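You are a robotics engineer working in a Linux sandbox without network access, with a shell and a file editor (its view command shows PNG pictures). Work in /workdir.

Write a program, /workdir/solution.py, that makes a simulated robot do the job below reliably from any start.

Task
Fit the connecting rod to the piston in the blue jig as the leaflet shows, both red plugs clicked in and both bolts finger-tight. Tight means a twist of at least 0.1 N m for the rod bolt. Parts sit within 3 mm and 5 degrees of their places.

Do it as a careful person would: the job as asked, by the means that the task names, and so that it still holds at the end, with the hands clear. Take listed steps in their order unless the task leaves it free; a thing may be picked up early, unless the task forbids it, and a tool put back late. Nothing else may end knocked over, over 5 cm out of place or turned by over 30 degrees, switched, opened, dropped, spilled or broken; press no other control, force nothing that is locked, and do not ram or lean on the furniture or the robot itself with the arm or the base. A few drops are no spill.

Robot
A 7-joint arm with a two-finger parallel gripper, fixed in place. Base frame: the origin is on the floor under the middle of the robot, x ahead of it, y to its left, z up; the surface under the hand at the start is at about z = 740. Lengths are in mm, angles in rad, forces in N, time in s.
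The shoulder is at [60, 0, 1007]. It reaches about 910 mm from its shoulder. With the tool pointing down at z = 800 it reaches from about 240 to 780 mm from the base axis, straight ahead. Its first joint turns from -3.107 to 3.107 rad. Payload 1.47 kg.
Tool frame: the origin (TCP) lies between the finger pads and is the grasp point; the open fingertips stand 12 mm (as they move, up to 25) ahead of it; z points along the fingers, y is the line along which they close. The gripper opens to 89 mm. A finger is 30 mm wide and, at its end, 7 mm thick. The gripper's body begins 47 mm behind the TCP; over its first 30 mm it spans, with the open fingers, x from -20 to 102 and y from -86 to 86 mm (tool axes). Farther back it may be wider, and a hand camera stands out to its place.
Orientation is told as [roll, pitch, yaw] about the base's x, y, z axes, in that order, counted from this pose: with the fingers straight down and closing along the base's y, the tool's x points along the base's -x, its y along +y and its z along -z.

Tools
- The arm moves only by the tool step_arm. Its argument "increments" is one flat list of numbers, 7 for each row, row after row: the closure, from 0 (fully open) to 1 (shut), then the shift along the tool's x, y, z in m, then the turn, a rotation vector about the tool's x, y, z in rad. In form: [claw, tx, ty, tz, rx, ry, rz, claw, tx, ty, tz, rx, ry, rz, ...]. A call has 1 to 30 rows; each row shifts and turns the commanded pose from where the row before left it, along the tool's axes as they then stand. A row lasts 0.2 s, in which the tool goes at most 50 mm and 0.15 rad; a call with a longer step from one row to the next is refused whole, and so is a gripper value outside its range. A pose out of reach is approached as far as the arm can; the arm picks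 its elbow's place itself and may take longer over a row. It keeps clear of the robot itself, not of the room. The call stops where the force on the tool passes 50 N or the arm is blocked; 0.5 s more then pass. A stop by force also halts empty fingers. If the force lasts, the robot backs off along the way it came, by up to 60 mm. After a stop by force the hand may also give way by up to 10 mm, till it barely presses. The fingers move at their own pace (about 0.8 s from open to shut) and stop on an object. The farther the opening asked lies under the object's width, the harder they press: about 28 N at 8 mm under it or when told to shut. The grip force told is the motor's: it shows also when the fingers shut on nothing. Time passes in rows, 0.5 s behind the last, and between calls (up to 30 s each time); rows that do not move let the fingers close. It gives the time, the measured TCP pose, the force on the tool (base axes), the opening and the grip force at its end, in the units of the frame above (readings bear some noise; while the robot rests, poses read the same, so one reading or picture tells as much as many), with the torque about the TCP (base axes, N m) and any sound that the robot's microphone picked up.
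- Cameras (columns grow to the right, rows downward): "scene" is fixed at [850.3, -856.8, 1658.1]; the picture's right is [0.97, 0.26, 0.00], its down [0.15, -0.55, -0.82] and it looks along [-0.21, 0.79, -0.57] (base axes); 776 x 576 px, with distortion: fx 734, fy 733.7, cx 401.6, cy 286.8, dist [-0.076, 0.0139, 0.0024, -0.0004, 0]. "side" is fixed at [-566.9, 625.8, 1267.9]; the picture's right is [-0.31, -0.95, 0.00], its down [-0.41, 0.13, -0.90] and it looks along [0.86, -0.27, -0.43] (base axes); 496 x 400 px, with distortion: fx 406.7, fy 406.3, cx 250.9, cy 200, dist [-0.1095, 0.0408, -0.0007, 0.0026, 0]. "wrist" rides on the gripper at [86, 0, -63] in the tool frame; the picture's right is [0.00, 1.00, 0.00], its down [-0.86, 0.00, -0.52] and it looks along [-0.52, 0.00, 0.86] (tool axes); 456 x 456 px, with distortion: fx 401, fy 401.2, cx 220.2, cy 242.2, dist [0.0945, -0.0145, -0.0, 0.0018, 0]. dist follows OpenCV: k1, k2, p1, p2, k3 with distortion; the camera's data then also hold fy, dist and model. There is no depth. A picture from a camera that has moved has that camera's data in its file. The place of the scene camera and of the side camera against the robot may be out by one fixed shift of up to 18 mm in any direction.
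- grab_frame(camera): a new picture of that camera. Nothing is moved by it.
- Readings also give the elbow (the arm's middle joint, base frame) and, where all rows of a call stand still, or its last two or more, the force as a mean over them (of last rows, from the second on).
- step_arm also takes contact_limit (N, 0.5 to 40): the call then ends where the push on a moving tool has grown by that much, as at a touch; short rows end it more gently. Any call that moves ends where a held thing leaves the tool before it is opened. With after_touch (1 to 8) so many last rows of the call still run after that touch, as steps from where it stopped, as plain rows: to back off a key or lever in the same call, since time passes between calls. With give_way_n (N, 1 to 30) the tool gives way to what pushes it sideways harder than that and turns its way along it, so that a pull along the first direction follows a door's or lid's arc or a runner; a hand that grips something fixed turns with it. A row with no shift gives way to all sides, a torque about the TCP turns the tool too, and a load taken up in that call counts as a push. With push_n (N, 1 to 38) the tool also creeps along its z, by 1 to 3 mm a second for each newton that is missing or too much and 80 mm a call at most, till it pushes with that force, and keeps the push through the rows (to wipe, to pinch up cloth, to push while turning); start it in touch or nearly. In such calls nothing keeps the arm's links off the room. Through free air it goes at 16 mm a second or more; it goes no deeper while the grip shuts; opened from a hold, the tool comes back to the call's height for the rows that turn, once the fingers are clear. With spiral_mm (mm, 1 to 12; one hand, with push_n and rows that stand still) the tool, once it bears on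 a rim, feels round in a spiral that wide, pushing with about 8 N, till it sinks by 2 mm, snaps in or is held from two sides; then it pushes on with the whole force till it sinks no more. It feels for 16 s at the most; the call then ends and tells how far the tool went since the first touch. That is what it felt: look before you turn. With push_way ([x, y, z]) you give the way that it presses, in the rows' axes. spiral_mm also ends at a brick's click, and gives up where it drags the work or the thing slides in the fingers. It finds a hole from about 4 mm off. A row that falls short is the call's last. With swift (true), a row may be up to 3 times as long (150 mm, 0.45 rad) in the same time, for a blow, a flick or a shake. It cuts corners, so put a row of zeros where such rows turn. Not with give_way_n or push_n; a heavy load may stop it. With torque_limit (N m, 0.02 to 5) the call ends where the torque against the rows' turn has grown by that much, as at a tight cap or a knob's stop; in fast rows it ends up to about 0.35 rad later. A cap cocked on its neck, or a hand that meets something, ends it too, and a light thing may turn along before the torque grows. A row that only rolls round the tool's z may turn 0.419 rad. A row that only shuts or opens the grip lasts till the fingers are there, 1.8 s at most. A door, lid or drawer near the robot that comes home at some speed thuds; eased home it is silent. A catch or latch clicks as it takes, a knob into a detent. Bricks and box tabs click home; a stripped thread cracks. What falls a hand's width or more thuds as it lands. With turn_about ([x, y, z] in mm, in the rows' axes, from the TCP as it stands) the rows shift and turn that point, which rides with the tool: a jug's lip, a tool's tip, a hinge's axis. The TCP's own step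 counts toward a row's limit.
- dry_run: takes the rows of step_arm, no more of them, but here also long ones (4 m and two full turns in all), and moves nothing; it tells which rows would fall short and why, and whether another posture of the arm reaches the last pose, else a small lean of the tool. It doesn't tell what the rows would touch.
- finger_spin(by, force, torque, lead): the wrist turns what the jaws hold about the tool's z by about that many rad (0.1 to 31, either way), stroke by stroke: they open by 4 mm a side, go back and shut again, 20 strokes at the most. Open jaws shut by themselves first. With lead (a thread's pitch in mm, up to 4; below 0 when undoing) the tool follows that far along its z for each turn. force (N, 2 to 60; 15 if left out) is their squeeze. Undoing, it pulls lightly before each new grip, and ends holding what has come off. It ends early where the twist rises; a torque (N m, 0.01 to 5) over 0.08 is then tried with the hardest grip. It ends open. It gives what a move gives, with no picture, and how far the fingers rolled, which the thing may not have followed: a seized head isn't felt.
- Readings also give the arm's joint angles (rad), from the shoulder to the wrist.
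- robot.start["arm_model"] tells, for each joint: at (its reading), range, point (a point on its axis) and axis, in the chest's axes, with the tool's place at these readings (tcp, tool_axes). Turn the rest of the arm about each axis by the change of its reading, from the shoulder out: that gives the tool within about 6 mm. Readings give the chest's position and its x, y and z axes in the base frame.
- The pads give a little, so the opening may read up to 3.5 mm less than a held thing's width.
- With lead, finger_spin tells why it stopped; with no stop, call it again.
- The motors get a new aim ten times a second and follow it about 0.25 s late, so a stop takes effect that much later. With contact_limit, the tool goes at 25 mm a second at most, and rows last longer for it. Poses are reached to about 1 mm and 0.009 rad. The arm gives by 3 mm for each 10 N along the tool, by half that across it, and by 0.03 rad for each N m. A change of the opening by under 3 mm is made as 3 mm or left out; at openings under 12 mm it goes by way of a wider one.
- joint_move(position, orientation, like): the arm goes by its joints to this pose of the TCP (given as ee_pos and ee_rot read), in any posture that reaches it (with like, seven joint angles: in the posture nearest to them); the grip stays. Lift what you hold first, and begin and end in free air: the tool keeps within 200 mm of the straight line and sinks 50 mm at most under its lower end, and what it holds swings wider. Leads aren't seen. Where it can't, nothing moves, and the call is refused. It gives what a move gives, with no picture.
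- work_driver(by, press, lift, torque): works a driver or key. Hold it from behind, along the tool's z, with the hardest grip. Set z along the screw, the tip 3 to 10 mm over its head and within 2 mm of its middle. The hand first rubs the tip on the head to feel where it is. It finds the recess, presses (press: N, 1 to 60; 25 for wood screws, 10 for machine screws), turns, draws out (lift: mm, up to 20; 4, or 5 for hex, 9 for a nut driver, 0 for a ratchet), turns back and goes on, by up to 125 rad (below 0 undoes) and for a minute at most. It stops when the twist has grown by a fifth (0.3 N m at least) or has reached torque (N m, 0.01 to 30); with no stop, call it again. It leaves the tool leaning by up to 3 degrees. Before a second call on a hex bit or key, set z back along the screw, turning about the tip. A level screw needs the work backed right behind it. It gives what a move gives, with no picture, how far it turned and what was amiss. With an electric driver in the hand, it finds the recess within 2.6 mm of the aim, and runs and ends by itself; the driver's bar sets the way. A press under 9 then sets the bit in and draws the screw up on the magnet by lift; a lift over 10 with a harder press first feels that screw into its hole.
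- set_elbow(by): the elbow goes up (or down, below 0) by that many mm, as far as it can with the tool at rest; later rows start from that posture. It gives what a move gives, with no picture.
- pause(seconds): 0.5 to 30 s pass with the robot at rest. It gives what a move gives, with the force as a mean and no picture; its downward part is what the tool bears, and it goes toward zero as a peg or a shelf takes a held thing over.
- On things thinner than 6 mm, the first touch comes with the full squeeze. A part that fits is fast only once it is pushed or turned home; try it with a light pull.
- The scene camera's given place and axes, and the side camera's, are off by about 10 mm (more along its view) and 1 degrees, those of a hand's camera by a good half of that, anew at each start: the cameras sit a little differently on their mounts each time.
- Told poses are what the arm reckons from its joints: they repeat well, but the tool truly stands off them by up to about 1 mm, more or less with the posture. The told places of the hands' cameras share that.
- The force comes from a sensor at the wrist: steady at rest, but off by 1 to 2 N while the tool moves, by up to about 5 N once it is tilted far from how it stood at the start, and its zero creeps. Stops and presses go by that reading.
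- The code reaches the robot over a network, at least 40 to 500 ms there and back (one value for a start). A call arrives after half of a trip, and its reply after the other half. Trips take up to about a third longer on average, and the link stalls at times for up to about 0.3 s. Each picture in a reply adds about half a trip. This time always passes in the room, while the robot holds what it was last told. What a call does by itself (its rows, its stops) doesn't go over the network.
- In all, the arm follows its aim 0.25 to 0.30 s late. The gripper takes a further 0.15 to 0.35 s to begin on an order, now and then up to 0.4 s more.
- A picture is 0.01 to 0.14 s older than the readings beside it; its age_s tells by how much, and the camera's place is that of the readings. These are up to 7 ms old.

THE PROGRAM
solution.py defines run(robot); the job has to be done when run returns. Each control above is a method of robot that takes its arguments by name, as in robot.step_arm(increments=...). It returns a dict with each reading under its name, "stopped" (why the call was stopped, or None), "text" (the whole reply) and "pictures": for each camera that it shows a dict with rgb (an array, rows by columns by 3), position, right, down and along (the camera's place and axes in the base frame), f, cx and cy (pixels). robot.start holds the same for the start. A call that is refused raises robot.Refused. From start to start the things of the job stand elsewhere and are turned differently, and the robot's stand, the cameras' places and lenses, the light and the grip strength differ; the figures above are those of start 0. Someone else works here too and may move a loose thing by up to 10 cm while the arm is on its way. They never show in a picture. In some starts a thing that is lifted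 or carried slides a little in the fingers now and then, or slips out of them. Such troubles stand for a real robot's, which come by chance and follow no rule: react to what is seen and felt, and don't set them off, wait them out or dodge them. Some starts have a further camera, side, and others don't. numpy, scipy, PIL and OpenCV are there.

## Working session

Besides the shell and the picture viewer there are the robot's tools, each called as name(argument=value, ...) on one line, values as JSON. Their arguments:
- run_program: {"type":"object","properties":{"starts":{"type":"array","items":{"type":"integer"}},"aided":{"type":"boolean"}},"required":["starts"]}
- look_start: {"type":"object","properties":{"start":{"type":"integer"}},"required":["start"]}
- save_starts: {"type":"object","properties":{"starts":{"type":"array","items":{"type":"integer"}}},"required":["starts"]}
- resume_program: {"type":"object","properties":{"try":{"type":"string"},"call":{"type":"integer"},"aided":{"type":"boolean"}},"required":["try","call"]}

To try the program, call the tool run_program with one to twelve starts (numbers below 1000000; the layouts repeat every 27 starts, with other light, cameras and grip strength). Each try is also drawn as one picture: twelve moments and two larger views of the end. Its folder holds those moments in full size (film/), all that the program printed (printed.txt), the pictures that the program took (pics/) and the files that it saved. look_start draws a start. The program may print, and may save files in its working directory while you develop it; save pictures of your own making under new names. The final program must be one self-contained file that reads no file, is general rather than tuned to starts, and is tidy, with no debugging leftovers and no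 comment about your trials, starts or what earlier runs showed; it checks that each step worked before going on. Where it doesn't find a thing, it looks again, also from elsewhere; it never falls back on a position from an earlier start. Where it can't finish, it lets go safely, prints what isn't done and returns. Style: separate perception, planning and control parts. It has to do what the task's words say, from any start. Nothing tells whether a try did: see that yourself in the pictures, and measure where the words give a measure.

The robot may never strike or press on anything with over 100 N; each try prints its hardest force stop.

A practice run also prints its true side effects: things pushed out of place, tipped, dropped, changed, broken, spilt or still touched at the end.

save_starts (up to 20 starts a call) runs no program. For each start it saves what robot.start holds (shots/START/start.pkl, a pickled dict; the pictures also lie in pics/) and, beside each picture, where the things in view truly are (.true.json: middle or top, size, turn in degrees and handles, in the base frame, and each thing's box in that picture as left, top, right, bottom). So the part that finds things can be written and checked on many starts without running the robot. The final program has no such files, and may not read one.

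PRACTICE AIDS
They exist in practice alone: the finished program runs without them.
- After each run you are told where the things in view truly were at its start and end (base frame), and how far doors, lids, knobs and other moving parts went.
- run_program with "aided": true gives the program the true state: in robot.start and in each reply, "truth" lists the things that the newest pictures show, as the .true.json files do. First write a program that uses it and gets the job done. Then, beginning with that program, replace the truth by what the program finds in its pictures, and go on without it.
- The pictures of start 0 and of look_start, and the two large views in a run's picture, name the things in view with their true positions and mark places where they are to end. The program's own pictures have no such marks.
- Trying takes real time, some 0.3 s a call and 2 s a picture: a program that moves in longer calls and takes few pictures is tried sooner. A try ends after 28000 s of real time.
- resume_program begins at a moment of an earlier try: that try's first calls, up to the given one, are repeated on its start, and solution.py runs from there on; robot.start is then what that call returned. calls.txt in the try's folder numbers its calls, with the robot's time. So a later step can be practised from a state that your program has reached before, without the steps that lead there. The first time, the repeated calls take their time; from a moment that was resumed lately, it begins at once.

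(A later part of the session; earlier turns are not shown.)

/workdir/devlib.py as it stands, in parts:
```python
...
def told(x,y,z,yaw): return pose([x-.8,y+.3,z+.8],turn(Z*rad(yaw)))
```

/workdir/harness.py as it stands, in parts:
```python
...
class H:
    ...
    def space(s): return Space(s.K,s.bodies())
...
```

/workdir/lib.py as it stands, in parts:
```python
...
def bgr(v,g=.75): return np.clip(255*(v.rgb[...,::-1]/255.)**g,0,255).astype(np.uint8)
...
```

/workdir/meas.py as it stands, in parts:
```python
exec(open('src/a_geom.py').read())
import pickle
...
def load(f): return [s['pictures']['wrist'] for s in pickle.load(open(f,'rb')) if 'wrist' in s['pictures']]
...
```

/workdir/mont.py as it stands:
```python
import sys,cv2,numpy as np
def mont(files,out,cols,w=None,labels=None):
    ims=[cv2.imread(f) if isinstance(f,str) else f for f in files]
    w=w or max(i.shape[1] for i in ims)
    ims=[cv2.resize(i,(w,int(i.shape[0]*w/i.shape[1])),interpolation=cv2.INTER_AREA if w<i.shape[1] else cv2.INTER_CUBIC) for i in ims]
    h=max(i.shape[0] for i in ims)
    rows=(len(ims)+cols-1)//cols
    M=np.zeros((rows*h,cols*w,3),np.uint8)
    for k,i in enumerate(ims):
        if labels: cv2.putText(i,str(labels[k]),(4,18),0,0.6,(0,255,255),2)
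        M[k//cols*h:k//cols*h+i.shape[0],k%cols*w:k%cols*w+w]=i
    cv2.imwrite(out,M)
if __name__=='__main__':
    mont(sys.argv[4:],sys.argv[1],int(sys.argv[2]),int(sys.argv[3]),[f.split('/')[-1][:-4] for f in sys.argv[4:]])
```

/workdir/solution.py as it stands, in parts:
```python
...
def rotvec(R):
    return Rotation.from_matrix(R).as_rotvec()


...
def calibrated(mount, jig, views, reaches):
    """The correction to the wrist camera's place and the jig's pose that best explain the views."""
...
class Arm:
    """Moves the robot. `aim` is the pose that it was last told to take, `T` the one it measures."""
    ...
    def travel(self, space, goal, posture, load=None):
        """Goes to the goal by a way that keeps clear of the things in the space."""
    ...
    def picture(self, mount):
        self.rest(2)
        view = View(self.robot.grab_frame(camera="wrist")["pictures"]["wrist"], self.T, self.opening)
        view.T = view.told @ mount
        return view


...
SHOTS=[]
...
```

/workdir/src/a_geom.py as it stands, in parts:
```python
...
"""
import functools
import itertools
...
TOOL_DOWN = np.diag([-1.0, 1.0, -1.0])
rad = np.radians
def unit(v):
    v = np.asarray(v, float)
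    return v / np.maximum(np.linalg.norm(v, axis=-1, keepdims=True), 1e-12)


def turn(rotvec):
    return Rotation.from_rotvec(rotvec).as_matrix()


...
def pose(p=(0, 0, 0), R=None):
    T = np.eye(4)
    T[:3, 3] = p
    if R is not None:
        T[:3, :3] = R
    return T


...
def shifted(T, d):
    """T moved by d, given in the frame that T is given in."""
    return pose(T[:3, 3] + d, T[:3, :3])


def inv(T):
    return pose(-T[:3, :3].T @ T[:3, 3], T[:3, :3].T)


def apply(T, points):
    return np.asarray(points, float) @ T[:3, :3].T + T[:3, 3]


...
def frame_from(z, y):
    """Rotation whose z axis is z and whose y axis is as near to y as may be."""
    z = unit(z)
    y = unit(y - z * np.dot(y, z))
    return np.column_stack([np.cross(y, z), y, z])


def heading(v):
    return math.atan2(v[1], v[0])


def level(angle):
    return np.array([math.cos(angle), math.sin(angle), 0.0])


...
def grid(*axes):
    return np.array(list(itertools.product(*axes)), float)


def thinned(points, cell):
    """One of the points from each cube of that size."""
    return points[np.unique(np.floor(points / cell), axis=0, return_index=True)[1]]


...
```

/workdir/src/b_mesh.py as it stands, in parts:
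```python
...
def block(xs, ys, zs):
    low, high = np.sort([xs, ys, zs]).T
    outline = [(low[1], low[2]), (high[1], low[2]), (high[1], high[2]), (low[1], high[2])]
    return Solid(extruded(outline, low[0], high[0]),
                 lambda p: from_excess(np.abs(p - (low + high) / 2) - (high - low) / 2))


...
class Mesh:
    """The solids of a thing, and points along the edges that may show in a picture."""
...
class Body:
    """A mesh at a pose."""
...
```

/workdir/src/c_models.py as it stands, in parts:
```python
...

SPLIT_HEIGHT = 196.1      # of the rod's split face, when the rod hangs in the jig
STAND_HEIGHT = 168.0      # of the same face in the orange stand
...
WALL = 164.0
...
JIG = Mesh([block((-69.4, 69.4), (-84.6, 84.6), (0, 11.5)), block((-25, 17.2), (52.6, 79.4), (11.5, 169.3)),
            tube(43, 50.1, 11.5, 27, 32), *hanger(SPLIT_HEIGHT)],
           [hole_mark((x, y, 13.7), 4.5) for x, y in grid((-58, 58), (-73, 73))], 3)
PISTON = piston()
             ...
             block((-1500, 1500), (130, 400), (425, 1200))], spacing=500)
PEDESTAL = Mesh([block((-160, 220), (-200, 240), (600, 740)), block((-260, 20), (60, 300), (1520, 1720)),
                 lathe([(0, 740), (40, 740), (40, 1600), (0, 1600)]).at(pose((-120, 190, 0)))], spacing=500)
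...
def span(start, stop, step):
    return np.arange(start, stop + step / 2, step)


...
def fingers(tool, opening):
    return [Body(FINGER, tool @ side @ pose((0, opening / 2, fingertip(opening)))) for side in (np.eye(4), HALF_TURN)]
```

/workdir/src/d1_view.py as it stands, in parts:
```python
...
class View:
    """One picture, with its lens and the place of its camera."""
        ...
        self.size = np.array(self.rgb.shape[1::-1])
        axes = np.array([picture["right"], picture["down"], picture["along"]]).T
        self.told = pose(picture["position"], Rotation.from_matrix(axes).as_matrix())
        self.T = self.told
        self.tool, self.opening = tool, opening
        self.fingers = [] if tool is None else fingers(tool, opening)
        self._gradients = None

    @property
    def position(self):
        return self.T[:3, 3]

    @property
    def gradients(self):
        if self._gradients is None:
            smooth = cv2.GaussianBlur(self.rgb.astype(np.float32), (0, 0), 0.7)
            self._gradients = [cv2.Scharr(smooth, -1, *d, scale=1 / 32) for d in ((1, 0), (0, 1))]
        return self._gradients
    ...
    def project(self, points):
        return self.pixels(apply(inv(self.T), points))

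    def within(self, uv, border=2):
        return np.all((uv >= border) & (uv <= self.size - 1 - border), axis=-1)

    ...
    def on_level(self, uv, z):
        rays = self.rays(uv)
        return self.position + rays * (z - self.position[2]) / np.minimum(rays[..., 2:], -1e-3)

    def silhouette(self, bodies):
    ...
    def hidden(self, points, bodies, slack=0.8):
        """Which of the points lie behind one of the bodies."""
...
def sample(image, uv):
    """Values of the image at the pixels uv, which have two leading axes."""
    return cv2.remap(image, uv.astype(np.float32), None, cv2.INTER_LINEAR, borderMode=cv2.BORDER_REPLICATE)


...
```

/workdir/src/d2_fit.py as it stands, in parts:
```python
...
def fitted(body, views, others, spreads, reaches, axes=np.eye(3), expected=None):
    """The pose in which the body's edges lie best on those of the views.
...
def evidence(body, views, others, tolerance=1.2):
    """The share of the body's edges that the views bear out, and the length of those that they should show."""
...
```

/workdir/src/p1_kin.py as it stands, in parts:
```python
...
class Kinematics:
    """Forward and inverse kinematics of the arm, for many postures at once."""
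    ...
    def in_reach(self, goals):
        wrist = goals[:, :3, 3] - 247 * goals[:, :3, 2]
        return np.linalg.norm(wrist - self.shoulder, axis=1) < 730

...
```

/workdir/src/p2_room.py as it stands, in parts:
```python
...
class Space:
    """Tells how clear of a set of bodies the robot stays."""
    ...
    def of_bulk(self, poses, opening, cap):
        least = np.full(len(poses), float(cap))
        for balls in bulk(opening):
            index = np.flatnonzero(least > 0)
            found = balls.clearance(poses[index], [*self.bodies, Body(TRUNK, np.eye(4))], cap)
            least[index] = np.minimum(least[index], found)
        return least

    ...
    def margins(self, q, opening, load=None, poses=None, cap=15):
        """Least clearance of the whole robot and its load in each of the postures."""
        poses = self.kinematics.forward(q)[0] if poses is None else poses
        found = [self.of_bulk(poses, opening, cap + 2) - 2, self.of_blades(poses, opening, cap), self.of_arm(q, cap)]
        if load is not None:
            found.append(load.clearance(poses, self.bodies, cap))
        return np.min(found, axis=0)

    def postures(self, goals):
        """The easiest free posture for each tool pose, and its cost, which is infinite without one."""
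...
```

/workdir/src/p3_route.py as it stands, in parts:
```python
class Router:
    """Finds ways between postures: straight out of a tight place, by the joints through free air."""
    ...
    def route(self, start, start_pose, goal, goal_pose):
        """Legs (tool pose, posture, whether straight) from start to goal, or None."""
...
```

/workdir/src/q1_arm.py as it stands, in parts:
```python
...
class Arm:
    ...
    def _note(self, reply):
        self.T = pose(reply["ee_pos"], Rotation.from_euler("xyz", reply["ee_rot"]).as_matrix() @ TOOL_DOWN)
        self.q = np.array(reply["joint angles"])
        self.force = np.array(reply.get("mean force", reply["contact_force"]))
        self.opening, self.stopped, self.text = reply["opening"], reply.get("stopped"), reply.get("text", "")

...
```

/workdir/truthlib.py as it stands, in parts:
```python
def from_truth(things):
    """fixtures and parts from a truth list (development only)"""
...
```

View /workdir/v/a.png

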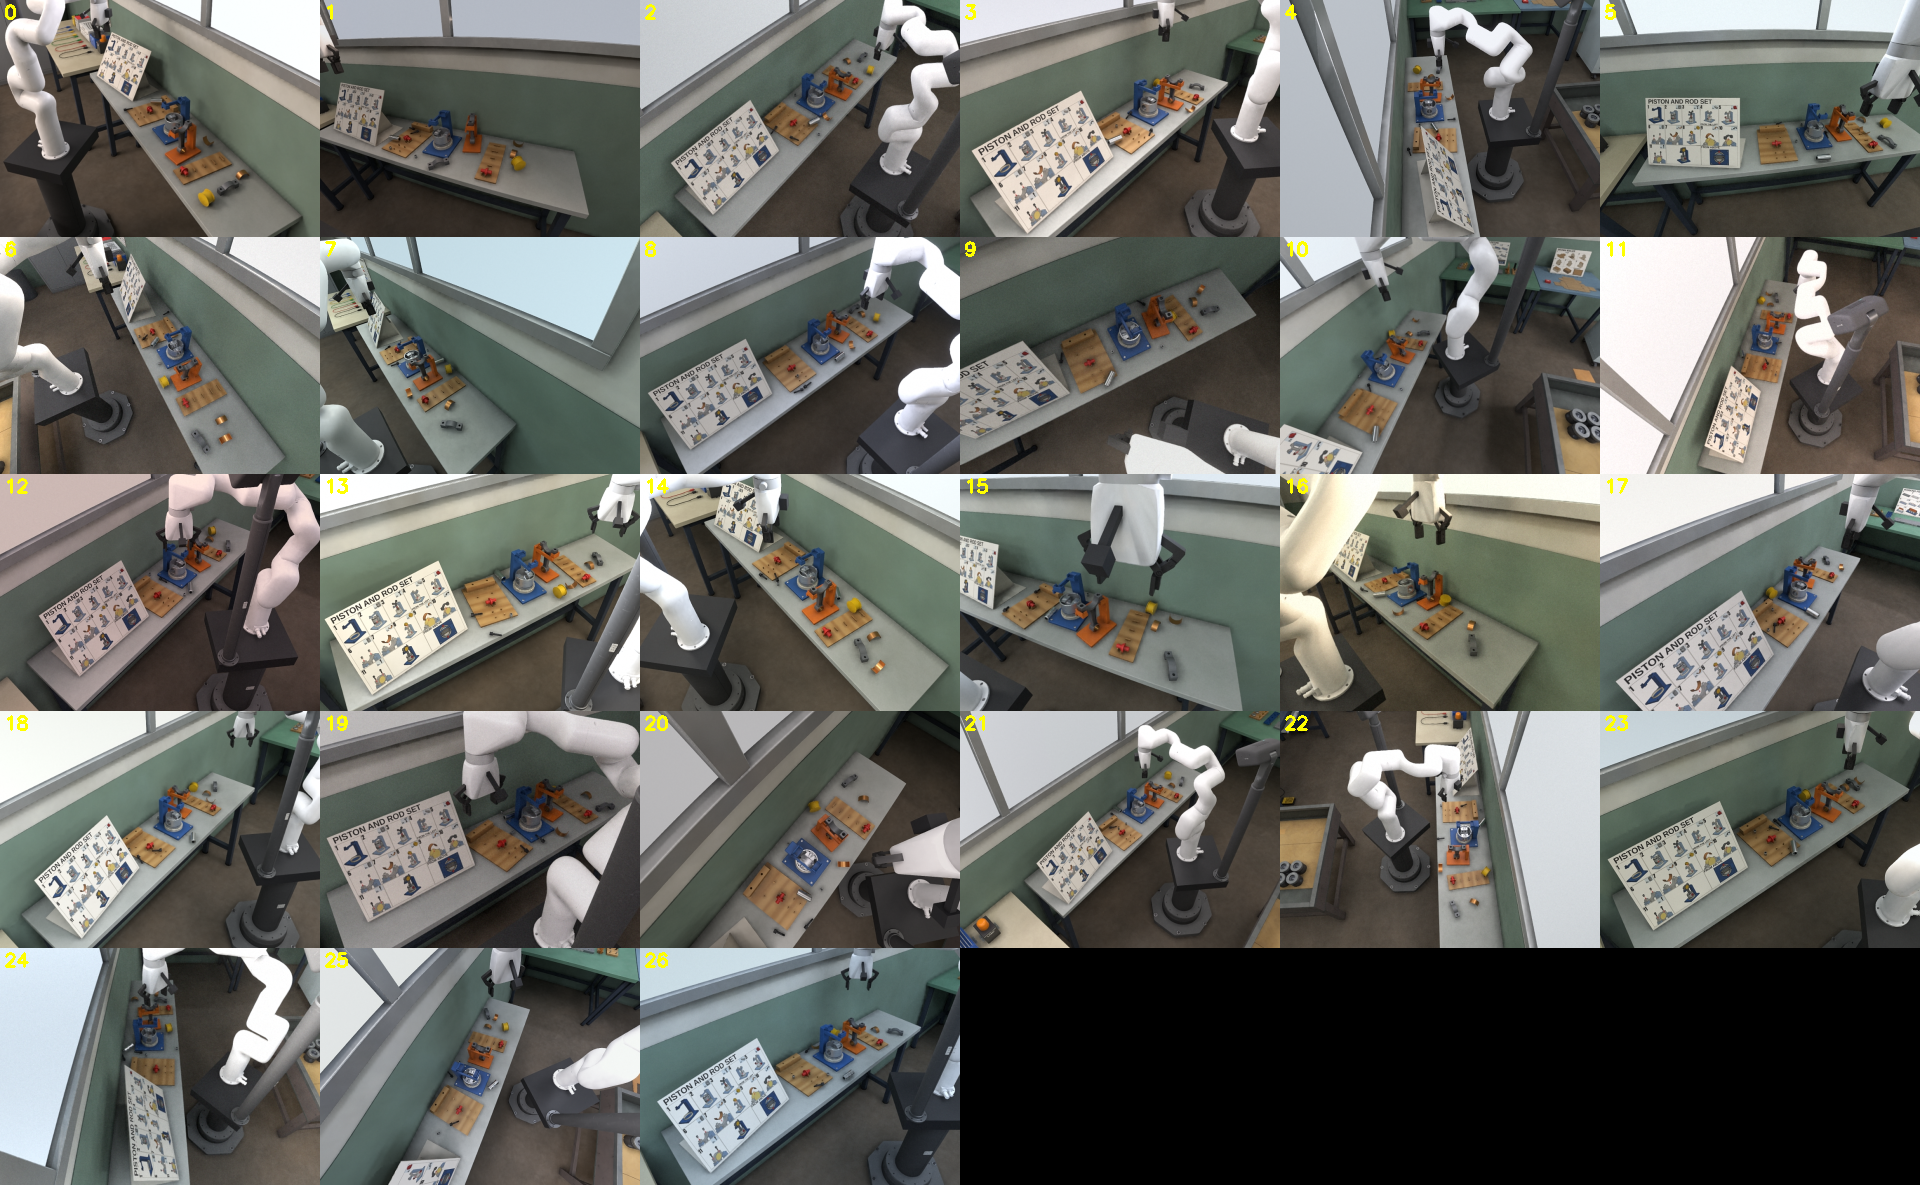

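```bash
cd /workdir
cat > src/d3_jig.py <<'E'
def tints(rgb):
    """Logarithms of red over green and of blue over green; dark pixels count as grey."""
    logs = np.log(cv2.GaussianBlur(rgb.astype(np.float32), (0, 0), 0.8) + 12)
    return logs[..., [0, 2]] - logs[..., 1:2]


def blue_of(view):
    """How surely each pixel has the jig's blue, from 0 to 1."""
    tint = tints(view.rgb)
    pale = view.rgb.sum(2, dtype=int) >= np.percentile(view.rgb.sum(2, dtype=int), 70)
    red, blue = np.moveaxis(tint - np.median(tint[pale], axis=0), 2, 0)
    return np.clip(np.minimum(blue - red - 0.35, 3 * blue - 0.2) / 0.25, 0, 1).astype(np.float32)


def jig_guesses(view):
    """Poses in which the jig would cover a blue patch of the view, each with how well it would."""
    blue = blue_of(view)
    patches = cv2.morphologyEx((blue > 0.5).astype(np.uint8), cv2.MORPH_CLOSE, np.ones((11, 11)))
    _, _, stats, middles = cv2.connectedComponentsWithStats(patches)
    for patch in 1 + np.argsort(-stats[1:, cv2.CC_STAT_AREA])[:5]:
        spot = view.on_level(middles[patch], BENCH_HEIGHT + 60) - 60 * Z
        if stats[patch, cv2.CC_STAT_AREA] < 100 or not 300 < np.linalg.norm(spot[:2]) < 950:
            continue
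        for yaw in heading(spot) - rad(span(30, 150, 7.5)):
            T = pose(spot, turn(Z * yaw))
            for _ in range(2):
                score, by = covering(blue, view.silhouette([Body(JIG, T)]) & ~view.silhouette([Body(PISTON, T)]))
                middle = T[:3, 3] + 40 * Z
                T = shifted(T, view.on_level(view.project(middle) + by, middle[2]) - middle)
            yield score, T


def covering(image, shape):
    """The best overlap, from 0 to 1, of the shape with the image near it, and the shift that gives it."""
    left, top, width, height = cv2.boundingRect(shape.astype(np.uint8))
    if min(width, height) < 8:
        return 0.0, np.zeros(2)
    margin = max(width, height) // 3
    window = np.pad(image, margin)[top:top + height + 2 * margin, left:left + width + 2 * margin]
    template = shape[top:top + height, left:left + width].astype(np.float32)
    _, most, _, place = cv2.minMaxLoc(cv2.matchTemplate(window, template, cv2.TM_CCORR))
    return 2 * most / (template.sum() + window.sum()), np.array(place, float) - margin


def rough_jig(views):
    """The likeliest pose of the jig in any of the views, or None."""
    best, found = 0.16, None
    for view in views:
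        for overlap, T in sorted(jig_guesses(view), key=lambda guess: -guess[0])[:8]:
            for reaches in ((8, 5), (3, 2)):
                T = fitted(Body(JIG, T), [view], [Body(PISTON, T)], [15, 15, 3, 0.002, 0.002, 0.1], reaches)
            score = overlap * evidence(Body(JIG, T), [view], [Body(PISTON, T)], 1.5)[0]
            if score > best:
                best, found = score, T
    rough_jig.score = best
    return found


E
sed -i 's/^SPLIT_HEIGHT = 196.1 /BENCH_HEIGHT = 740.5\nSPLIT_HEIGHT = 196.1 /' src/c_models.py
cat > t10.py <<'E'
exec(open('/workdir/lib.py').read())
for s in range(27):
    d=pickle.load(open(f'shots/{s}/start.pkl','rb')); J=None
    for f in sorted(glob.glob(f'shots/{s}/pics/*.true.json')):
        th=json.load(open(f))['things']
        if any(t['name']=='bare piston' for t in th): J=from_truth(th)[0]
    out=[]
    for c in ('scene','side','wrist'):
        t=time.time(); T=rough_jig([View(d['pictures'][c])])
        if T is None: out.append(c+' none'); continue
        D=T if J is None else inv(J)@T
        out.append('%s %.2f %s %.1f (%.1fs)'%(c,rough_jig.score,D[:2,3].round(0),np.degrees(heading(D[:3,0])),time.time()-t))
    print(s,' | '.join(out))
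E
python t10.py
```

```text
0 scene 0.27 [10. 32.] -0.9 (0.5s) | side 0.39 [ 14. -15.] 0.5 (0.5s) | wrist 0.44 [ 1. -1.] 0.1 (0.9s)
1 scene 0.41 [  4. -23.] -0.7 (0.9s) | side 0.46 [ -1. -11.] -0.2 (0.4s) | wrist 0.42 [ 1. -2.] -0.0 (0.6s)
2 scene 0.39 [600. -79.] -89.7 (0.7s) | side 0.38 [597. -85.] -88.3 (0.4s) | wrist 0.37 [591. -99.] -90.4 (0.5s)
3 scene 0.47 [ -2. -22.] -0.2 (0.9s) | side 0.37 [38. 37.] 0.6 (0.3s) | wrist 0.56 [ 2. -1.] -0.2 (0.4s)
4 scene 0.45 [-37.   4.] 1.1 (0.4s) | side 0.41 [ 14. -14.] -0.2 (0.6s) | wrist 0.46 [ 3. -8.] -0.1 (0.6s)
5 scene 0.42 [14. 21.] -1.2 (0.7s) | side 0.43 [ 5. 13.] -0.2 (0.5s) | wrist 0.51 [4. 0.] -0.7 (0.5s)
6 scene 0.43 [ 2. 28.] 0.6 (0.4s) | side 0.25 [-6. 14.] 0.2 (0.4s) | wrist 0.30 [ -4. -10.] -0.4 (0.4s)
7 scene 0.26 [446. 358.] -90.8 (0.4s) | side none | wrist 0.46 [439. 360.] -90.2 (0.3s)
8 scene 0.40 [-5. -3.] 0.5 (1.1s) | side 0.39 [-1. 11.] -0.8 (0.5s) | wrist 0.47 [-5. -1.] 0.4 (0.8s)
9 scene 0.38 [-17.  -7.] -1.1 (1.3s) | side 0.38 [-14.   0.] -0.6 (1.3s) | wrist 0.47 [-1. 11.] 0.3 (0.5s)
10 scene 0.38 [477. -82.] -134.7 (1.3s) | side 0.28 [518. -43.] -135.8 (0.8s) | wrist 0.49 [486. -56.] -135.2 (1.2s)
11 scene 0.35 [-25. -14.] 0.6 (0.4s) | side 0.25 [ -7. -11.] 0.2 (0.7s) | wrist 0.41 [3. 1.] -0.5 (0.3s)
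12 scene 0.42 [442. 316.] -45.2 (0.9s) | side 0.40 [438. 315.] -45.3 (0.4s) | wrist 0.52 [439. 315.] -44.2 (0.5s)
13 scene 0.49 [18.  1.] -0.1 (0.7s) | side 0.41 [16. 13.] 1.3 (0.3s) | wrist 0.61 [-1. -5.] 0.2 (0.2s)
14 scene 0.36 [-40. -10.] 0.6 (0.5s) | side 0.24 [-31.   4.] -1.3 (0.3s) | wrist 0.45 [1. 6.] -0.0 (0.3s)
15 scene 0.34 [ 7. -7.] -0.1 (0.5s) | side 0.37 [13.  8.] 0.2 (0.3s) | wrist none
16 scene 0.41 [536. 288.] -89.2 (0.3s) | side 0.43 [541. 271.] -89.9 (0.3s) | wrist 0.28 [538. 254.] -94.7 (0.2s)
17 scene 0.44 [ 523. -230.] -90.4 (0.7s) | side 0.46 [ 552. -240.] -89.9 (0.3s) | wrist 0.41 [ 526. -241.] -89.8 (0.3s)
18 scene 0.45 [-16. -12.] 0.2 (0.4s) | side 0.43 [-17.  22.] -0.4 (0.2s) | wrist none
19 scene 0.35 [ 3. -7.] 0.6 (0.7s) | side 0.39 [14. -1.] -1.3 (0.4s) | wrist none
20 scene 0.45 [-5. -5.] 0.3 (0.3s) | side 0.35 [ -1. -16.] -0.2 (0.3s) | wrist 0.54 [11.  6.] -0.1 (0.3s)
21 scene 0.43 [ 294. -411.] -134.6 (0.4s) | side 0.44 [ 323. -384.] -134.6 (0.5s) | wrist 0.55 [ 315. -370.] -135.0 (0.3s)
22 scene 0.35 [-14.  31.] -0.8 (0.5s) | side 0.45 [-3. 23.] 0.9 (0.4s) | wrist 0.52 [ 1. -3.] -0.1 (0.3s)
23 scene 0.45 [18. -8.] 0.3 (0.6s) | side 0.37 [30.  0.] 0.6 (0.3s) | wrist 0.44 [9. 0.] 0.6 (0.5s)
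24 scene 0.35 [-14.  -7.] 0.4 (0.4s) | side 0.37 [ 5. -8.] 0.7 (0.5s) | wrist 0.39 [10. -0.] -0.1 (0.6s)
25 scene 0.44 [5. 3.] 0.1 (0.8s) | side 0.25 [-19.   0.] -0.8 (0.6s) | wrist none
26 scene 0.43 [21. -8.] 0.0 (0.8s) | side 0.35 [44. 43.] 0.4 (0.5s) | wrist 0.37 [10. -4.] 0.5 (0.4s)
```

```bash
cd /workdir; cat > t11.py <<'E'
exec(open('/workdir/lib.py').read())
ims=[]
for s in (0,3,13,22):
    d=pickle.load(open(f'shots/{s}/start.pkl','rb'))
    v=View(d['pictures']['wrist'],pose(d['ee_pos'],Rotation.from_euler('xyz',d['ee_rot']).as_matrix()@TOOL_DOWN),d['opening'])
    im=bgr(v).copy(); c,_=cv2.findContours(v.silhouette(v.fingers).astype(np.uint8),cv2.RETR_LIST,cv2.CHAIN_APPROX_NONE); cv2.drawContours(im,c,-1,(0,255,0),1); ims.append(im)
mont(ims,'v/a.png',4,456)
E
python t11.py
```

```text
(no output)
```

View /workdir/v/a.png

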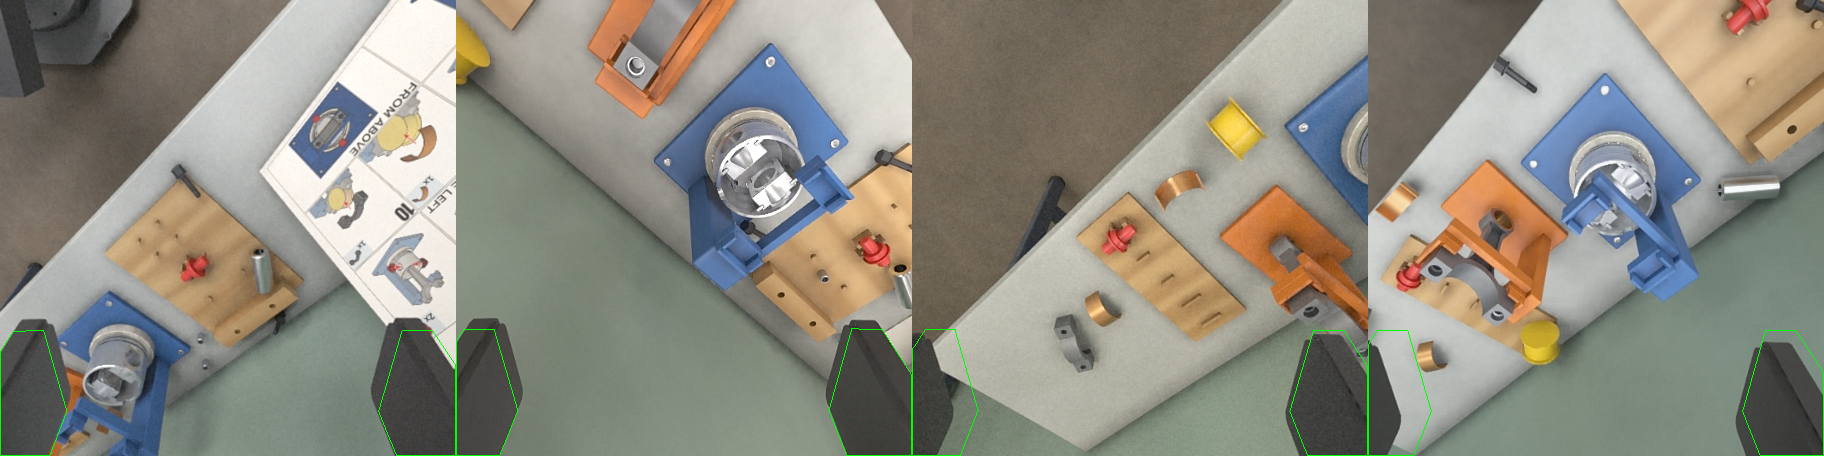

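```bash
cd /workdir; sed -i '/rough_jig.score = best/d' src/d3_jig.py
python - <<'P'
import re
s=open('src/d1_view.py').read()
s=s.replace('''    @property
    def gradients(self):''','''    def moved(self, tool):
        """The same camera with the tool at another pose, to tell what it would see from there."""
        view = copy.copy(self)
        view.T, view.fingers = tool @ inv(self.tool) @ self.T, fingers(tool, self.opening)
        return view

    def sees(self, points, bodies, border=12):
        seen = self.within(self.project(points), border)
        seen[seen] = ~self.hidden(points[seen], [*bodies, *self.fingers])
        return seen

    @property
    def gradients(self):''')
open('src/d1_view.py','w').write(s)
s=open('src/a_geom.py').read()
s=s.replace('import functools','import copy\nimport functools')
open('src/a_geom.py','w').write(s)
s=open('src/c_models.py').read()
s=s.replace('''PEDESTAL = ''','''UNSEEN = Mesh([block((-950, 680), (-220, 400), (-60, 215)), block((-950, -290), (-220, 400), (0, 290)),
               block((-1500, 1500), (WALL - 35, 400), (0, 1200)), block((-1500, 1500), (95, 400), (415, 1200))],
              spacing=500)
PEDESTAL = ''')
open('src/c_models.py','w').write(s)
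P
cat > src/p6_look.py <<'E'
def viewpoints(space, camera, targets, distances, slants):
    """Tool poses in free air from which the wrist camera looks at a target, their postures and costs."""
    in_hand, opening, poses = inv(camera.tool) @ camera.T, round(camera.opening, 0), []
    for distance, bearing, slant, roll in grid(distances, span(0, 315, 45), slants, (0, 90, 180, 270)):
        along = math.sin(rad(slant)) * level(rad(bearing)) - math.cos(rad(slant)) * Z
        if slant or not roll:
            T = pose(-distance * along, frame_from(along, level(rad(bearing + roll)))) @ inv(in_hand)
            poses += [shifted(T, target) for target in targets]
    poses = np.array(poses)
    poses = poses[(poses[:, 2, 2] < -0.3) & space.kinematics.in_reach(poses)]
    poses = poses[space.of_bulk(poses, opening, 16) > 15]
    q, costs = space.postures(poses)
    good = np.flatnonzero(np.isfinite(costs))
    good = good[space.margins(q[good], opening, None, poses[good]) > Router.AIR]
    return poses[good], q[good], costs[good]


def plan_looks(space, camera, posture, options, points, screens, near, want, most):
    """Poses and postures, out of the options, whose pictures show each point from `want` sides.

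    Screens are the bodies that may hide a point; a picture counts fully up to the range `near`.
    """
    poses, q, costs = options
    if not len(poses):
        return []
    views = [camera.moved(T) for T in poses]
    ways = np.array([view.position for view in views])[:, None] - points
    worth = np.array([view.sees(points, screens) for view in views]) * np.minimum(near / np.linalg.norm(ways, axis=2), 1)
    ways, lack, chosen = unit(ways), np.full(len(points), float(want)), []
    costs = costs + 0.25 * np.abs(q - posture) @ Router.EFFORT
    while len(chosen) < most:
        gains = np.minimum(worth, lack) @ lack
        best = int(np.argmax(gains / (6 + costs)))
        if gains[best] < 0.2:
            break
        chosen.append(best)
        lack = np.maximum(lack - worth[best], 0)
        apart = np.linalg.norm(ways - ways[best], axis=2)
        worth = worth * np.where(worth[best] > 0, np.minimum(apart / 0.6, 1), 1)
    tour = []
    while chosen:
        nearest = min(chosen, key=lambda i: np.abs(q[i] - posture) @ Router.EFFORT)
        chosen.remove(nearest)
        posture = q[nearest]
        tour.append((poses[nearest], posture))
    return tour


E
cat > t12.py <<'E'
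exec(open('/workdir/lib.py').read())
for s in map(int,sys.argv[1:]):
    d=pickle.load(open(f'shots/{s}/start.pkl','rb')); K=Kinematics(d); T=pose(d['ee_pos'],Rotation.from_euler('xyz',d['ee_rot']).as_matrix()@TOOL_DOWN); q=np.array(d['joint angles'])
    cam=View(d['pictures']['wrist'],T,d['opening']); J=rough_jig([cam,View(d['pictures']['scene'])]); sp=Space(K,[Body(UNSEEN,J)])
    print(s,'start',apply(inv(J),T[:3,3]).round(),'margin',sp.margins(q[None],89.))
    t=time.time(); o=viewpoints(sp,cam,[J[:3,3]+Z*70],(300,380),(0,20,40)); tour=plan_looks(sp,cam,q,o,apply(J,thinned(JIG.points,50)),[],350,3,3); print('  ',len(o[0]),len(tour),round(time.time()-t,1),[ (l:=Router(sp,89.,None).route(q,T,b,a)) and len(l) for a,b in tour])
    pts=apply(J,grid(span(-460,600,40),span(-160,140,50),[10]))
    t=time.time(); o=viewpoints(sp,cam,apply(J,grid(span(-400,500,150),[0],[0])),(400,),(0,20,40)); tour=plan_looks(sp,cam,q,o,pts,[Body(JIG,J)],450,2,8); print('  ',len(o[0]),len(tour),round(time.time()-t,1), np.bincount(sum(cam.moved(a).sees(pts,[Body(JIG,J)])*1 for a,b in tour)))
E
python t12.py 0 1 4 9 15 22
```

```text
0 start [-395. -174.  426.] margin [15.]
   45 3 0.0 [1, 2, 1]
   103 8 0.1 [12  1 49 64 54  9]
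1 start [-344. -163.  421.] margin [15.]
   43 3 0.1 [1, 2, 1]
   105 8 0.1 [ 12   1  32 121  23]
4 start [ 56. -59. 337.] margin [15.]
   43 3 0.1 [2, 1, 3]
   119 8 0.1 [12  0 55 80 27  7  8]
9 start [-137. -340.  347.] margin [15.]
   43 3 0.0 [1, 1, 1]
   122 8 0.1 [ 12   1  30 113  33]
15 start [ 300. -173.  353.] margin [15.]
   42 3 0.1 [1, 1, 1]
   117 8 0.1 [12  0 54 79 32  5  7]
22 start [-45. -83. 404.] margin [15.]
   43 3 0.1 [1, 2, 1]
   119 8 0.1 [12  0 56 82 27 12]
```

```bash
cd /workdir; cat > dev.py <<'E'


# ---- development only ----
import pickle,json,time,traceback
LOG=open('log.txt','w'); SHOTS=[]; T00=time.process_time()
np.set_printoptions(precision=2,suppress=True,linewidth=170)
def L(*a): print(*a,file=LOG,flush=True)
def rel(J,T):
    D=inv(J)@T; return '%s r%s'%(D[:3,3].round(1),np.degrees(rotvec(D[:3,:3])).round(1))
_picture=Arm.picture
def _pic(self,mount):
    v=_picture(self,mount); f=sys._getframe(1); tag=[]
    while f and len(tag)<4:
        if f.f_code.co_name not in('picture','<listcomp>','look','run'): tag.append(f.f_code.co_name)
        f=f.f_back
    v.tag='%d %s'%(len(SHOTS),' '.join(tag[:2]))
    SHOTS.append(dict(jpg=cv2.imencode('.png',v.rgb)[1],lens=dict(f=v.focal[0],fy=v.focal[1],cx=v.centre[0],cy=v.centre[1],dist=v.dist,position=v.told[:3,3],right=v.told[:3,0],down=v.told[:3,1],along=v.told[:3,2]),tag=v.tag,tool=v.tool,opening=v.opening,mount=mount))
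    return v
import sys
Arm.picture=_pic
def save(**k): pickle.dump(dict(shots=SHOTS,**k),open('shots.pkl','wb'))
E
cat > e17.py <<'E'
def run(robot):
    arm=Arm(robot); K=arm.kinematics; mount=np.eye(4); J=None
    try:
        pics=robot.start['pictures']; cam=View(pics['wrist'],arm.T,arm.opening)
        J=rough_jig([cam]+[View(p) for n,p in pics.items() if n!='wrist'])
        def look(points,targets,distances,screens,near,want,most):
            sp=Space(K,[Body(UNSEEN,J)]); cam.T=cam.told@mount; V=[]
            for T,q in plan_looks(sp,cam,arm.q,viewpoints(sp,cam,targets,distances,(0,20,40)),points,screens,near,want,most):
                arm.travel(sp,T,q); V.append(arm.picture(mount))
            return V
        V=look(apply(J,thinned(JIG.points,50)),[J[:3,3]+Z*70],(300,380),[],350,4,4)
        J1=rough_jig(V); L('rough',rel(J,J1)); mount,J=calibrated(mount,J1,V,(24,16,8,4,2,2)); L('cal',rel(J1,J),rel(np.eye(4),mount),evidence(Body(JIG,J),V,[Body(PISTON,J)]))
        V+=look(apply(J,grid(span(-460,600,40),span(-160,140,50),[10])),apply(J,grid(span(-400,500,100),[0,70],[0])),(330,400),[Body(JIG,J)],380,3.5,16)
        J1=J; mount,J=calibrated(mount,J1,V,(4,2,2)); L('cal',rel(J1,J),rel(np.eye(4),mount),evidence(Body(JIG,J),V,[Body(PISTON,J)]),J[:3,3],np.degrees(heading(J[:3,0])))
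    finally: save(mount=mount,jig=J)
E
cat src/*.py dev.py e17.py > solution.py
```

```text
(no output)
```

run_program(starts=[0,9,15,19])

```text
start 0: the program ran to its end; ended at 113 s after 73 calls; force stops 0; side effects: none; picture: runs/029_start0/film.png
truly, at the start (base frame, mm): connecting rod middle [624.0, 129.0, 831.0], turned -37.0 degrees; rod bearing cap middle [850.0, -18.0, 757.0], turned -44.0 degrees; bare piston middle [549.0, 280.0, 790.0], turned -45.0 degrees; gudgeon pin middle [391.0, 497.0, 762.0], turned 11.0 degrees; bearing shell middle [726.0, 236.0, 753.0], turned 52.0 degrees; bearing shell middle [899.0, 68.0, 753.0], turned -49.0 degrees; yellow transit core middle [778.0, -103.0, 768.0], turned -125.0 degrees; dowel sleeve middle [595.0, 412.0, 748.0], turned -42.0 degrees; dowel sleeve middle [535.0, 406.0, 748.0], turned -166.0 degrees; red pin plug middle [385.0, 402.0, 767.0], turned 128.0 degrees; red pin plug middle [666.0, 12.0, 767.0], turned 127.0 degrees; rod bolt middle [506.0, 530.0, 746.0], turned -64.0 degrees; rod bolt middle [261.0, 396.0, 752.0], turned 126.0 degrees; rod leaflet middle [129.0, 685.0, 873.0], turned -34.0 degrees
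truly, at the end (base frame, mm): connecting rod middle [624.0, 129.0, 831.0], turned -37.0 degrees; rod bearing cap middle [850.0, -18.0, 757.0], turned -44.0 degrees; bare piston middle [549.0, 280.0, 790.0], turned -45.0 degrees; gudgeon pin middle [391.0, 497.0, 762.0], turned 11.0 degrees; bearing shell middle [726.0, 236.0, 753.0], turned 52.0 degrees; bearing shell middle [899.0, 68.0, 753.0], turned -49.0 degrees; yellow transit core middle [778.0, -103.0, 768.0], turned -125.0 degrees; dowel sleeve middle [595.0, 412.0, 748.0], turned -42.0 degrees; dowel sleeve middle [535.0, 406.0, 748.0], turned -166.0 degrees; red pin plug middle [385.0, 402.0, 767.0], turned 128.0 degrees; red pin plug middle [666.0, 12.0, 767.0], turned 127.0 degrees; rod bolt middle [261.0, 396.0, 752.0], turned 126.0 degrees; orange rod stand middle [630.0, 137.0, 816.0], turned -37.0 degrees; narrow parts board middle [732.0, 72.0, 753.0], turned -46.0 degrees

start 9: the program ran to its end; ended at 128 s after 83 calls; force stops 0; side effects: none; picture: runs/029_start9/film.png
truly, at the start (base frame, mm): connecting rod middle [440.0, 461.0, 831.0], turned -53.0 degrees; rod bearing cap middle [604.0, 227.0, 757.0], turned 35.0 degrees; bare piston middle [337.0, 563.0, 790.0], turned -45.0 degrees; gudgeon pin middle [135.0, 583.0, 761.0], turned -6.0 degrees; bearing shell middle [705.0, 295.0, 753.0], turned -107.0 degrees; bearing shell middle [628.0, 318.0, 753.0], turned -61.0 degrees; yellow transit core middle [493.0, 412.0, 771.0], turned 150.0 degrees; dowel sleeve middle [251.0, 612.0, 748.0], turned -52.0 degrees; dowel sleeve middle [345.0, 408.0, 748.0], turned 89.0 degrees; red pin plug middle [173.0, 684.0, 767.0], turned 128.0 degrees; red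 pin plug middle [463.0, 294.0, 767.0], turned 133.0 degrees; rod bolt middle [155.0, 816.0, 747.0], turned 118.0 degrees; rod bolt middle [534.0, 564.0, 746.0], turned 130.0 degrees
truly, at the end (base frame, mm): connecting rod middle [440.0, 461.0, 831.0], turned -53.0 degrees; rod bearing cap middle [604.0, 227.0, 757.0], turned 35.0 degrees; bare piston middle [337.0, 563.0, 790.0], turned -45.0 degrees; gudgeon pin middle [135.0, 583.0, 761.0], turned -6.0 degrees; bearing shell middle [705.0, 295.0, 753.0], turned -107.0 degrees; bearing shell middle [628.0, 318.0, 753.0], turned -61.0 degrees; yellow transit core middle [493.0, 412.0, 771.0], turned 150.0 degrees; dowel sleeve middle [251.0, 612.0, 748.0], turned -52.0 degrees; dowel sleeve middle [345.0, 408.0, 748.0], turned 89.0 degrees; red pin plug middle [173.0, 684.0, 767.0], turned 128.0 degrees; red pin plug middle [463.0, 294.0, 767.0], turned 133.0 degrees; rod bolt middle [155.0, 816.0, 747.0], turned 118.0 degrees; rod bolt middle [534.0, 564.0, 746.0], turned 130.0 degrees; wide parts board middle [185.0, 701.0, 759.0], turned -45.0 degrees; orange rod stand middle [448.0, 467.0, 816.0], turned -53.0 degrees

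start 15: the program ran to its end; ended at 100 s after 73 calls; force stops 0; side effects: none; picture: runs/029_start15/film.png
truly, at the start (base frame, mm): connecting rod middle [430.0, -229.0, 831.0], turned -109.0 degrees; rod bearing cap middle [385.0, -530.0, 757.0], turned -69.0 degrees; bare piston middle [486.0, -90.0, 790.0], turned -90.0 degrees; gudgeon pin middle [440.0, -4.0, 754.0], turned 3.0 degrees; bearing shell middle [594.0, -519.0, 753.0], turned 177.0 degrees; bearing shell middle [541.0, -448.0, 753.0], turned -100.0 degrees; yellow transit core middle [617.0, -410.0, 767.0], turned 78.0 degrees; dowel sleeve middle [617.0, -87.0, 748.0], turned -40.0 degrees; red pin plug middle [445.0, 111.0, 767.0], turned 73.0 degrees; red pin plug middle [386.0, -362.0, 767.0], turned 83.0 degrees; rod bolt middle [552.0, 170.0, 755.0], turned -54.0 degrees; rod bolt middle [390.0, 214.0, 751.0], turned 99.0 degrees; orange rod stand middle [439.0, -232.0, 816.0], turned -109.0 degrees; narrow parts board middle [476.0, -365.0, 753.0], turned -90.0 degrees
truly, at the end (base frame, mm): connecting rod middle [430.0, -229.0, 831.0], turned -109.0 degrees; rod bearing cap middle [385.0, -530.0, 757.0], turned -69.0 degrees; bare piston middle [486.0, -90.0, 790.0], turned -90.0 degrees; gudgeon pin middle [440.0, -4.0, 754.0], turned 3.0 degrees; bearing shell middle [594.0, -519.0, 753.0], turned 177.0 degrees; bearing shell middle [541.0, -448.0, 753.0], turned -100.0 degrees; yellow transit core middle [617.0, -410.0, 767.0], turned 78.0 degrees; dowel sleeve middle [617.0, -87.0, 748.0], turned -40.0 degrees; dowel sleeve middle [607.0, -164.0, 748.0], turned 55.0 degrees; red pin plug middle [445.0, 111.0, 767.0], turned 73.0 degrees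; red pin plug middle [386.0, -362.0, 767.0], turned 83.0 degrees; rod bolt middle [552.0, 170.0, 755.0], turned -54.0 degrees; rod bolt middle [390.0, 214.0, 751.0], turned 99.0 degrees; orange rod stand middle [439.0, -232.0, 816.0], turned -109.0 degrees; wide parts board middle [466.0, 111.0, 759.0], turned -100.0 degrees; narrow parts board middle [476.0, -365.0, 753.0], turned -90.0 degrees

start 19: the program ran to its end; ended at 113 s after 73 calls; force stops 0; side effects: none; picture: runs/029_start19/film.png
truly, at the start (base frame, mm): connecting rod middle [510.0, -426.0, 831.0], turned -81.0 degrees; rod bearing cap middle [366.0, -676.0, 757.0], turned 158.0 degrees; bare piston middle [486.0, -290.0, 790.0], turned -90.0 degrees; gudgeon pin middle [590.0, -260.0, 753.0], turned 84.0 degrees; bearing shell middle [365.0, -364.0, 753.0], turned -71.0 degrees; bearing shell middle [492.0, -690.0, 753.0], turned -82.0 degrees; yellow transit core middle [612.0, -569.0, 756.0], turned 122.0 degrees; dowel sleeve middle [637.0, -247.0, 748.0], turned -155.0 degrees; dowel sleeve middle [496.0, -197.0, 746.0], turned 2.0 degrees; red pin plug middle [455.0, -104.0, 767.0], turned 95.0 degrees; red pin plug middle [375.0, -549.0, 767.0], turned 81.0 degrees; rod bolt middle [388.0, -166.0, 755.0], turned -65.0 degrees; rod bolt middle [394.0, -261.0, 754.0], turned 113.0 degrees; rod leaflet middle [533.0, 250.0, 873.0], turned -90.0 degrees; wide parts board middle [474.0, -97.0, 759.0], turned -78.0 degrees
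truly, at the end (base frame, mm): connecting rod middle [510.0, -426.0, 831.0], turned -81.0 degrees; rod bearing cap middle [366.0, -676.0, 757.0], turned 158.0 degrees; bare piston middle [486.0, -290.0, 790.0], turned -90.0 degrees; gudgeon pin middle [590.0, -260.0, 753.0], turned 84.0 degrees; bearing shell middle [365.0, -364.0, 753.0], turned -71.0 degrees; bearing shell middle [492.0, -690.0, 753.0], turned -82.0 degrees; yellow transit core middle [612.0, -569.0, 756.0], turned 122.0 degrees; dowel sleeve middle [637.0, -247.0, 748.0], turned -155.0 degrees; dowel sleeve middle [496.0, -197.0, 746.0], turned 2.0 degrees; red pin plug middle [455.0, -104.0, 767.0], turned 95.0 degrees; red pin plug middle [375.0, -549.0, 767.0], turned 81.0 degrees; rod bolt middle [388.0, -166.0, 755.0], turned -65.0 degrees; rod bolt middle [394.0, -261.0, 754.0], turned 113.0 degrees; wide parts board middle [474.0, -97.0, 759.0], turned -78.0 degrees; rod leaflet middle [533.0, 250.0, 873.0], turned -90.0 degrees; orange rod stand middle [520.0, -425.0, 816.0], turned -81.0 degrees
```

```bash
cd /workdir; tail -n 5 runs/029*/log.txt runs/03*/log.txt
```

```text
==> runs/029_start0/log.txt <==
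rough [-2.2  3.2  1.6] r[ 0.5 -0.3 -0.1]
cal [ 0.4 -2.3  9.2] r[-0.1  0.3  0.2] [-0.5  3.1 -8.4] r[-0.2  0.3  0.1] (np.float64(0.5371247430518731), np.float64(3902.5475980772917))
cal [-0.1 -0.1 -1. ] r[-0.   0.1 -0.2] [-0.1  2.7 -7.7] r[-0.2  0.2  0.3] (np.float64(0.5334641166793035), np.float64(9337.34805796256)) [548.45 280.43 740.65] -45.02269473190236

==> runs/029_start15/log.txt <==
rough [-18.4 -11.7 -13.9] r[-0.5 -0.1 -0.3]
cal [6.  3.8 0.7] r[0.5 0.2 0.7] [-8.1 -3.7 -1.8] r[-0.5  0.3 -0.6] (np.float64(0.46048224539728333), np.float64(3664.608519345338))
cal [-0.1  0.  -0.5] r[-0.1  0.  -0.5] [-6.5 -3.7 -1.4] r[-0.4 -0.1 -0.2] (np.float64(0.47067222067614534), np.float64(8270.769555017168)) [485.92 -90.89 740.89] -89.90574841694989

==> runs/029_start19/log.txt <==
rough [-19.4  -3.6  -4.7] r[-0.2  0.3  1.3]
cal [5.4 4.4 2.7] r[ 0.1 -0.4  0.6] [1.4 4.1 1.5] r[-0.3  0.6 -0.4] (np.float64(0.555466835578922), np.float64(3715.6805227310224))
cal [ 0.2  0.2 -1. ] r[ 0.   0.1 -0.7] [3.7 3.1 2. ] r[-0.4  0.1  0.1] (np.float64(0.5428796707178598), np.float64(9060.002159586433)) [ 486.09 -289.8   740.67] -89.98963895245251

==> runs/029_start9/log.txt <==
rough [2.8 0.4 1.9] r[-0.1  0.   0.1]
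cal [ -3.1 -12.1  11.2] r[ 0.  -0.  -0.4] [ -5.2  -1.2 -15.2] r[-0.1 -0.2  0.3] (np.float64(0.49965000168406715), np.float64(3897.426658903819))
cal [-0.1 -0.1 -0. ] r[-0.  -0.   0.1] [ -5.3  -1.2 -15.3] r[-0.  -0.2  0.2] (np.float64(0.523223268654695), np.float64(9093.727207118674)) [336.02 563.22 740.55] -44.95085152612317tail: cannot open 'runs/03*/log.txt' for reading: No such file or directory
```

```bash
cd /workdir; cat >> lib.py <<'E'
def load(run):
    f=sorted(glob.glob(f'/workdir/runs/{run}*/shots.pkl'))[-1]; d=pickle.load(open(f,'rb')); V=[]
    for s in d['shots']:
        v=View({**s['lens'],'rgb':cv2.imdecode(s['jpg'],1)},s['tool'],s['opening']); v.T=v.told@d.get('mount',s['mount']); v.tag=s['tag']; v.truth=s.get('truth'); V.append(v)
    return d,V
E
cat > t13.py <<'E'
exec(open('/workdir/lib.py').read())
ims=[]
for r in sys.argv[1:]:
    d,V=load(r); J=d['jig']; xs,ys=span(-560,620,2),span(160,-172,-2)
    P=apply(J,np.stack([*np.meshgrid(xs,ys),np.full((len(ys),len(xs)),8)],-1)); S=[]
    for v in V:
        uv=v.project(P); ok=v.within(uv)&(sample(v.silhouette([Body(JIG,J),Body(PISTON,J),*v.fingers]).astype(np.uint8),uv)==0)
        S.append(np.where(ok[...,None],sample(v.rgb,uv),np.nan))
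    M=np.nan_to_num(np.nanmedian(S,0)).astype(np.uint8); ims.append(M[...,::-1].copy())
    t=tints(M); n=np.median(t[M.sum(2)>0],0); t=t-n; print(r,n,np.median(M[M.sum(2)>0],0),[int(np.median(v.rgb)) for v in V])
    ims.append(np.clip(np.dstack([128+t[...,1]*100,128+0*t[...,0],128+t[...,0]*100]),0,255).astype(np.uint8))
mont(ims,'v/a.png',2,900)
E
python t13.py 029_start0 029_start9 029_start15 029_start19 2>&1 | grep -v -i warn
```

```text
  M=np.nan_to_num(np.nanmedian(S,0)).astype(np.uint8); ims.append(M[...,::-1].copy())
029_start0 [-0.01 -0.04] [161. 143. 122.] [107, 107, 126, 128, 117, 136, 117, 132, 117, 118, 125, 114, 137, 111, 123, 149, 149, 130, 111, 150]
029_start9 [-0.05 -0.01] [123. 119. 107.] [103, 96, 89, 89, 94, 102, 136, 105, 97, 102, 98, 111, 100, 114, 102, 97, 96, 85, 117, 108]
029_start15 [-0.05 -0.04] [139. 130. 114.] [87, 97, 108, 113, 105, 117, 113, 102, 102, 128, 124, 111, 154, 118, 108, 102, 133, 112, 130, 108]
029_start19 [-0.   -0.02] [170. 164. 148.] [111, 119, 116, 117, 122, 118, 122, 141, 107, 143, 106, 111, 135, 121, 112, 122, 160, 136, 141, 124]
```

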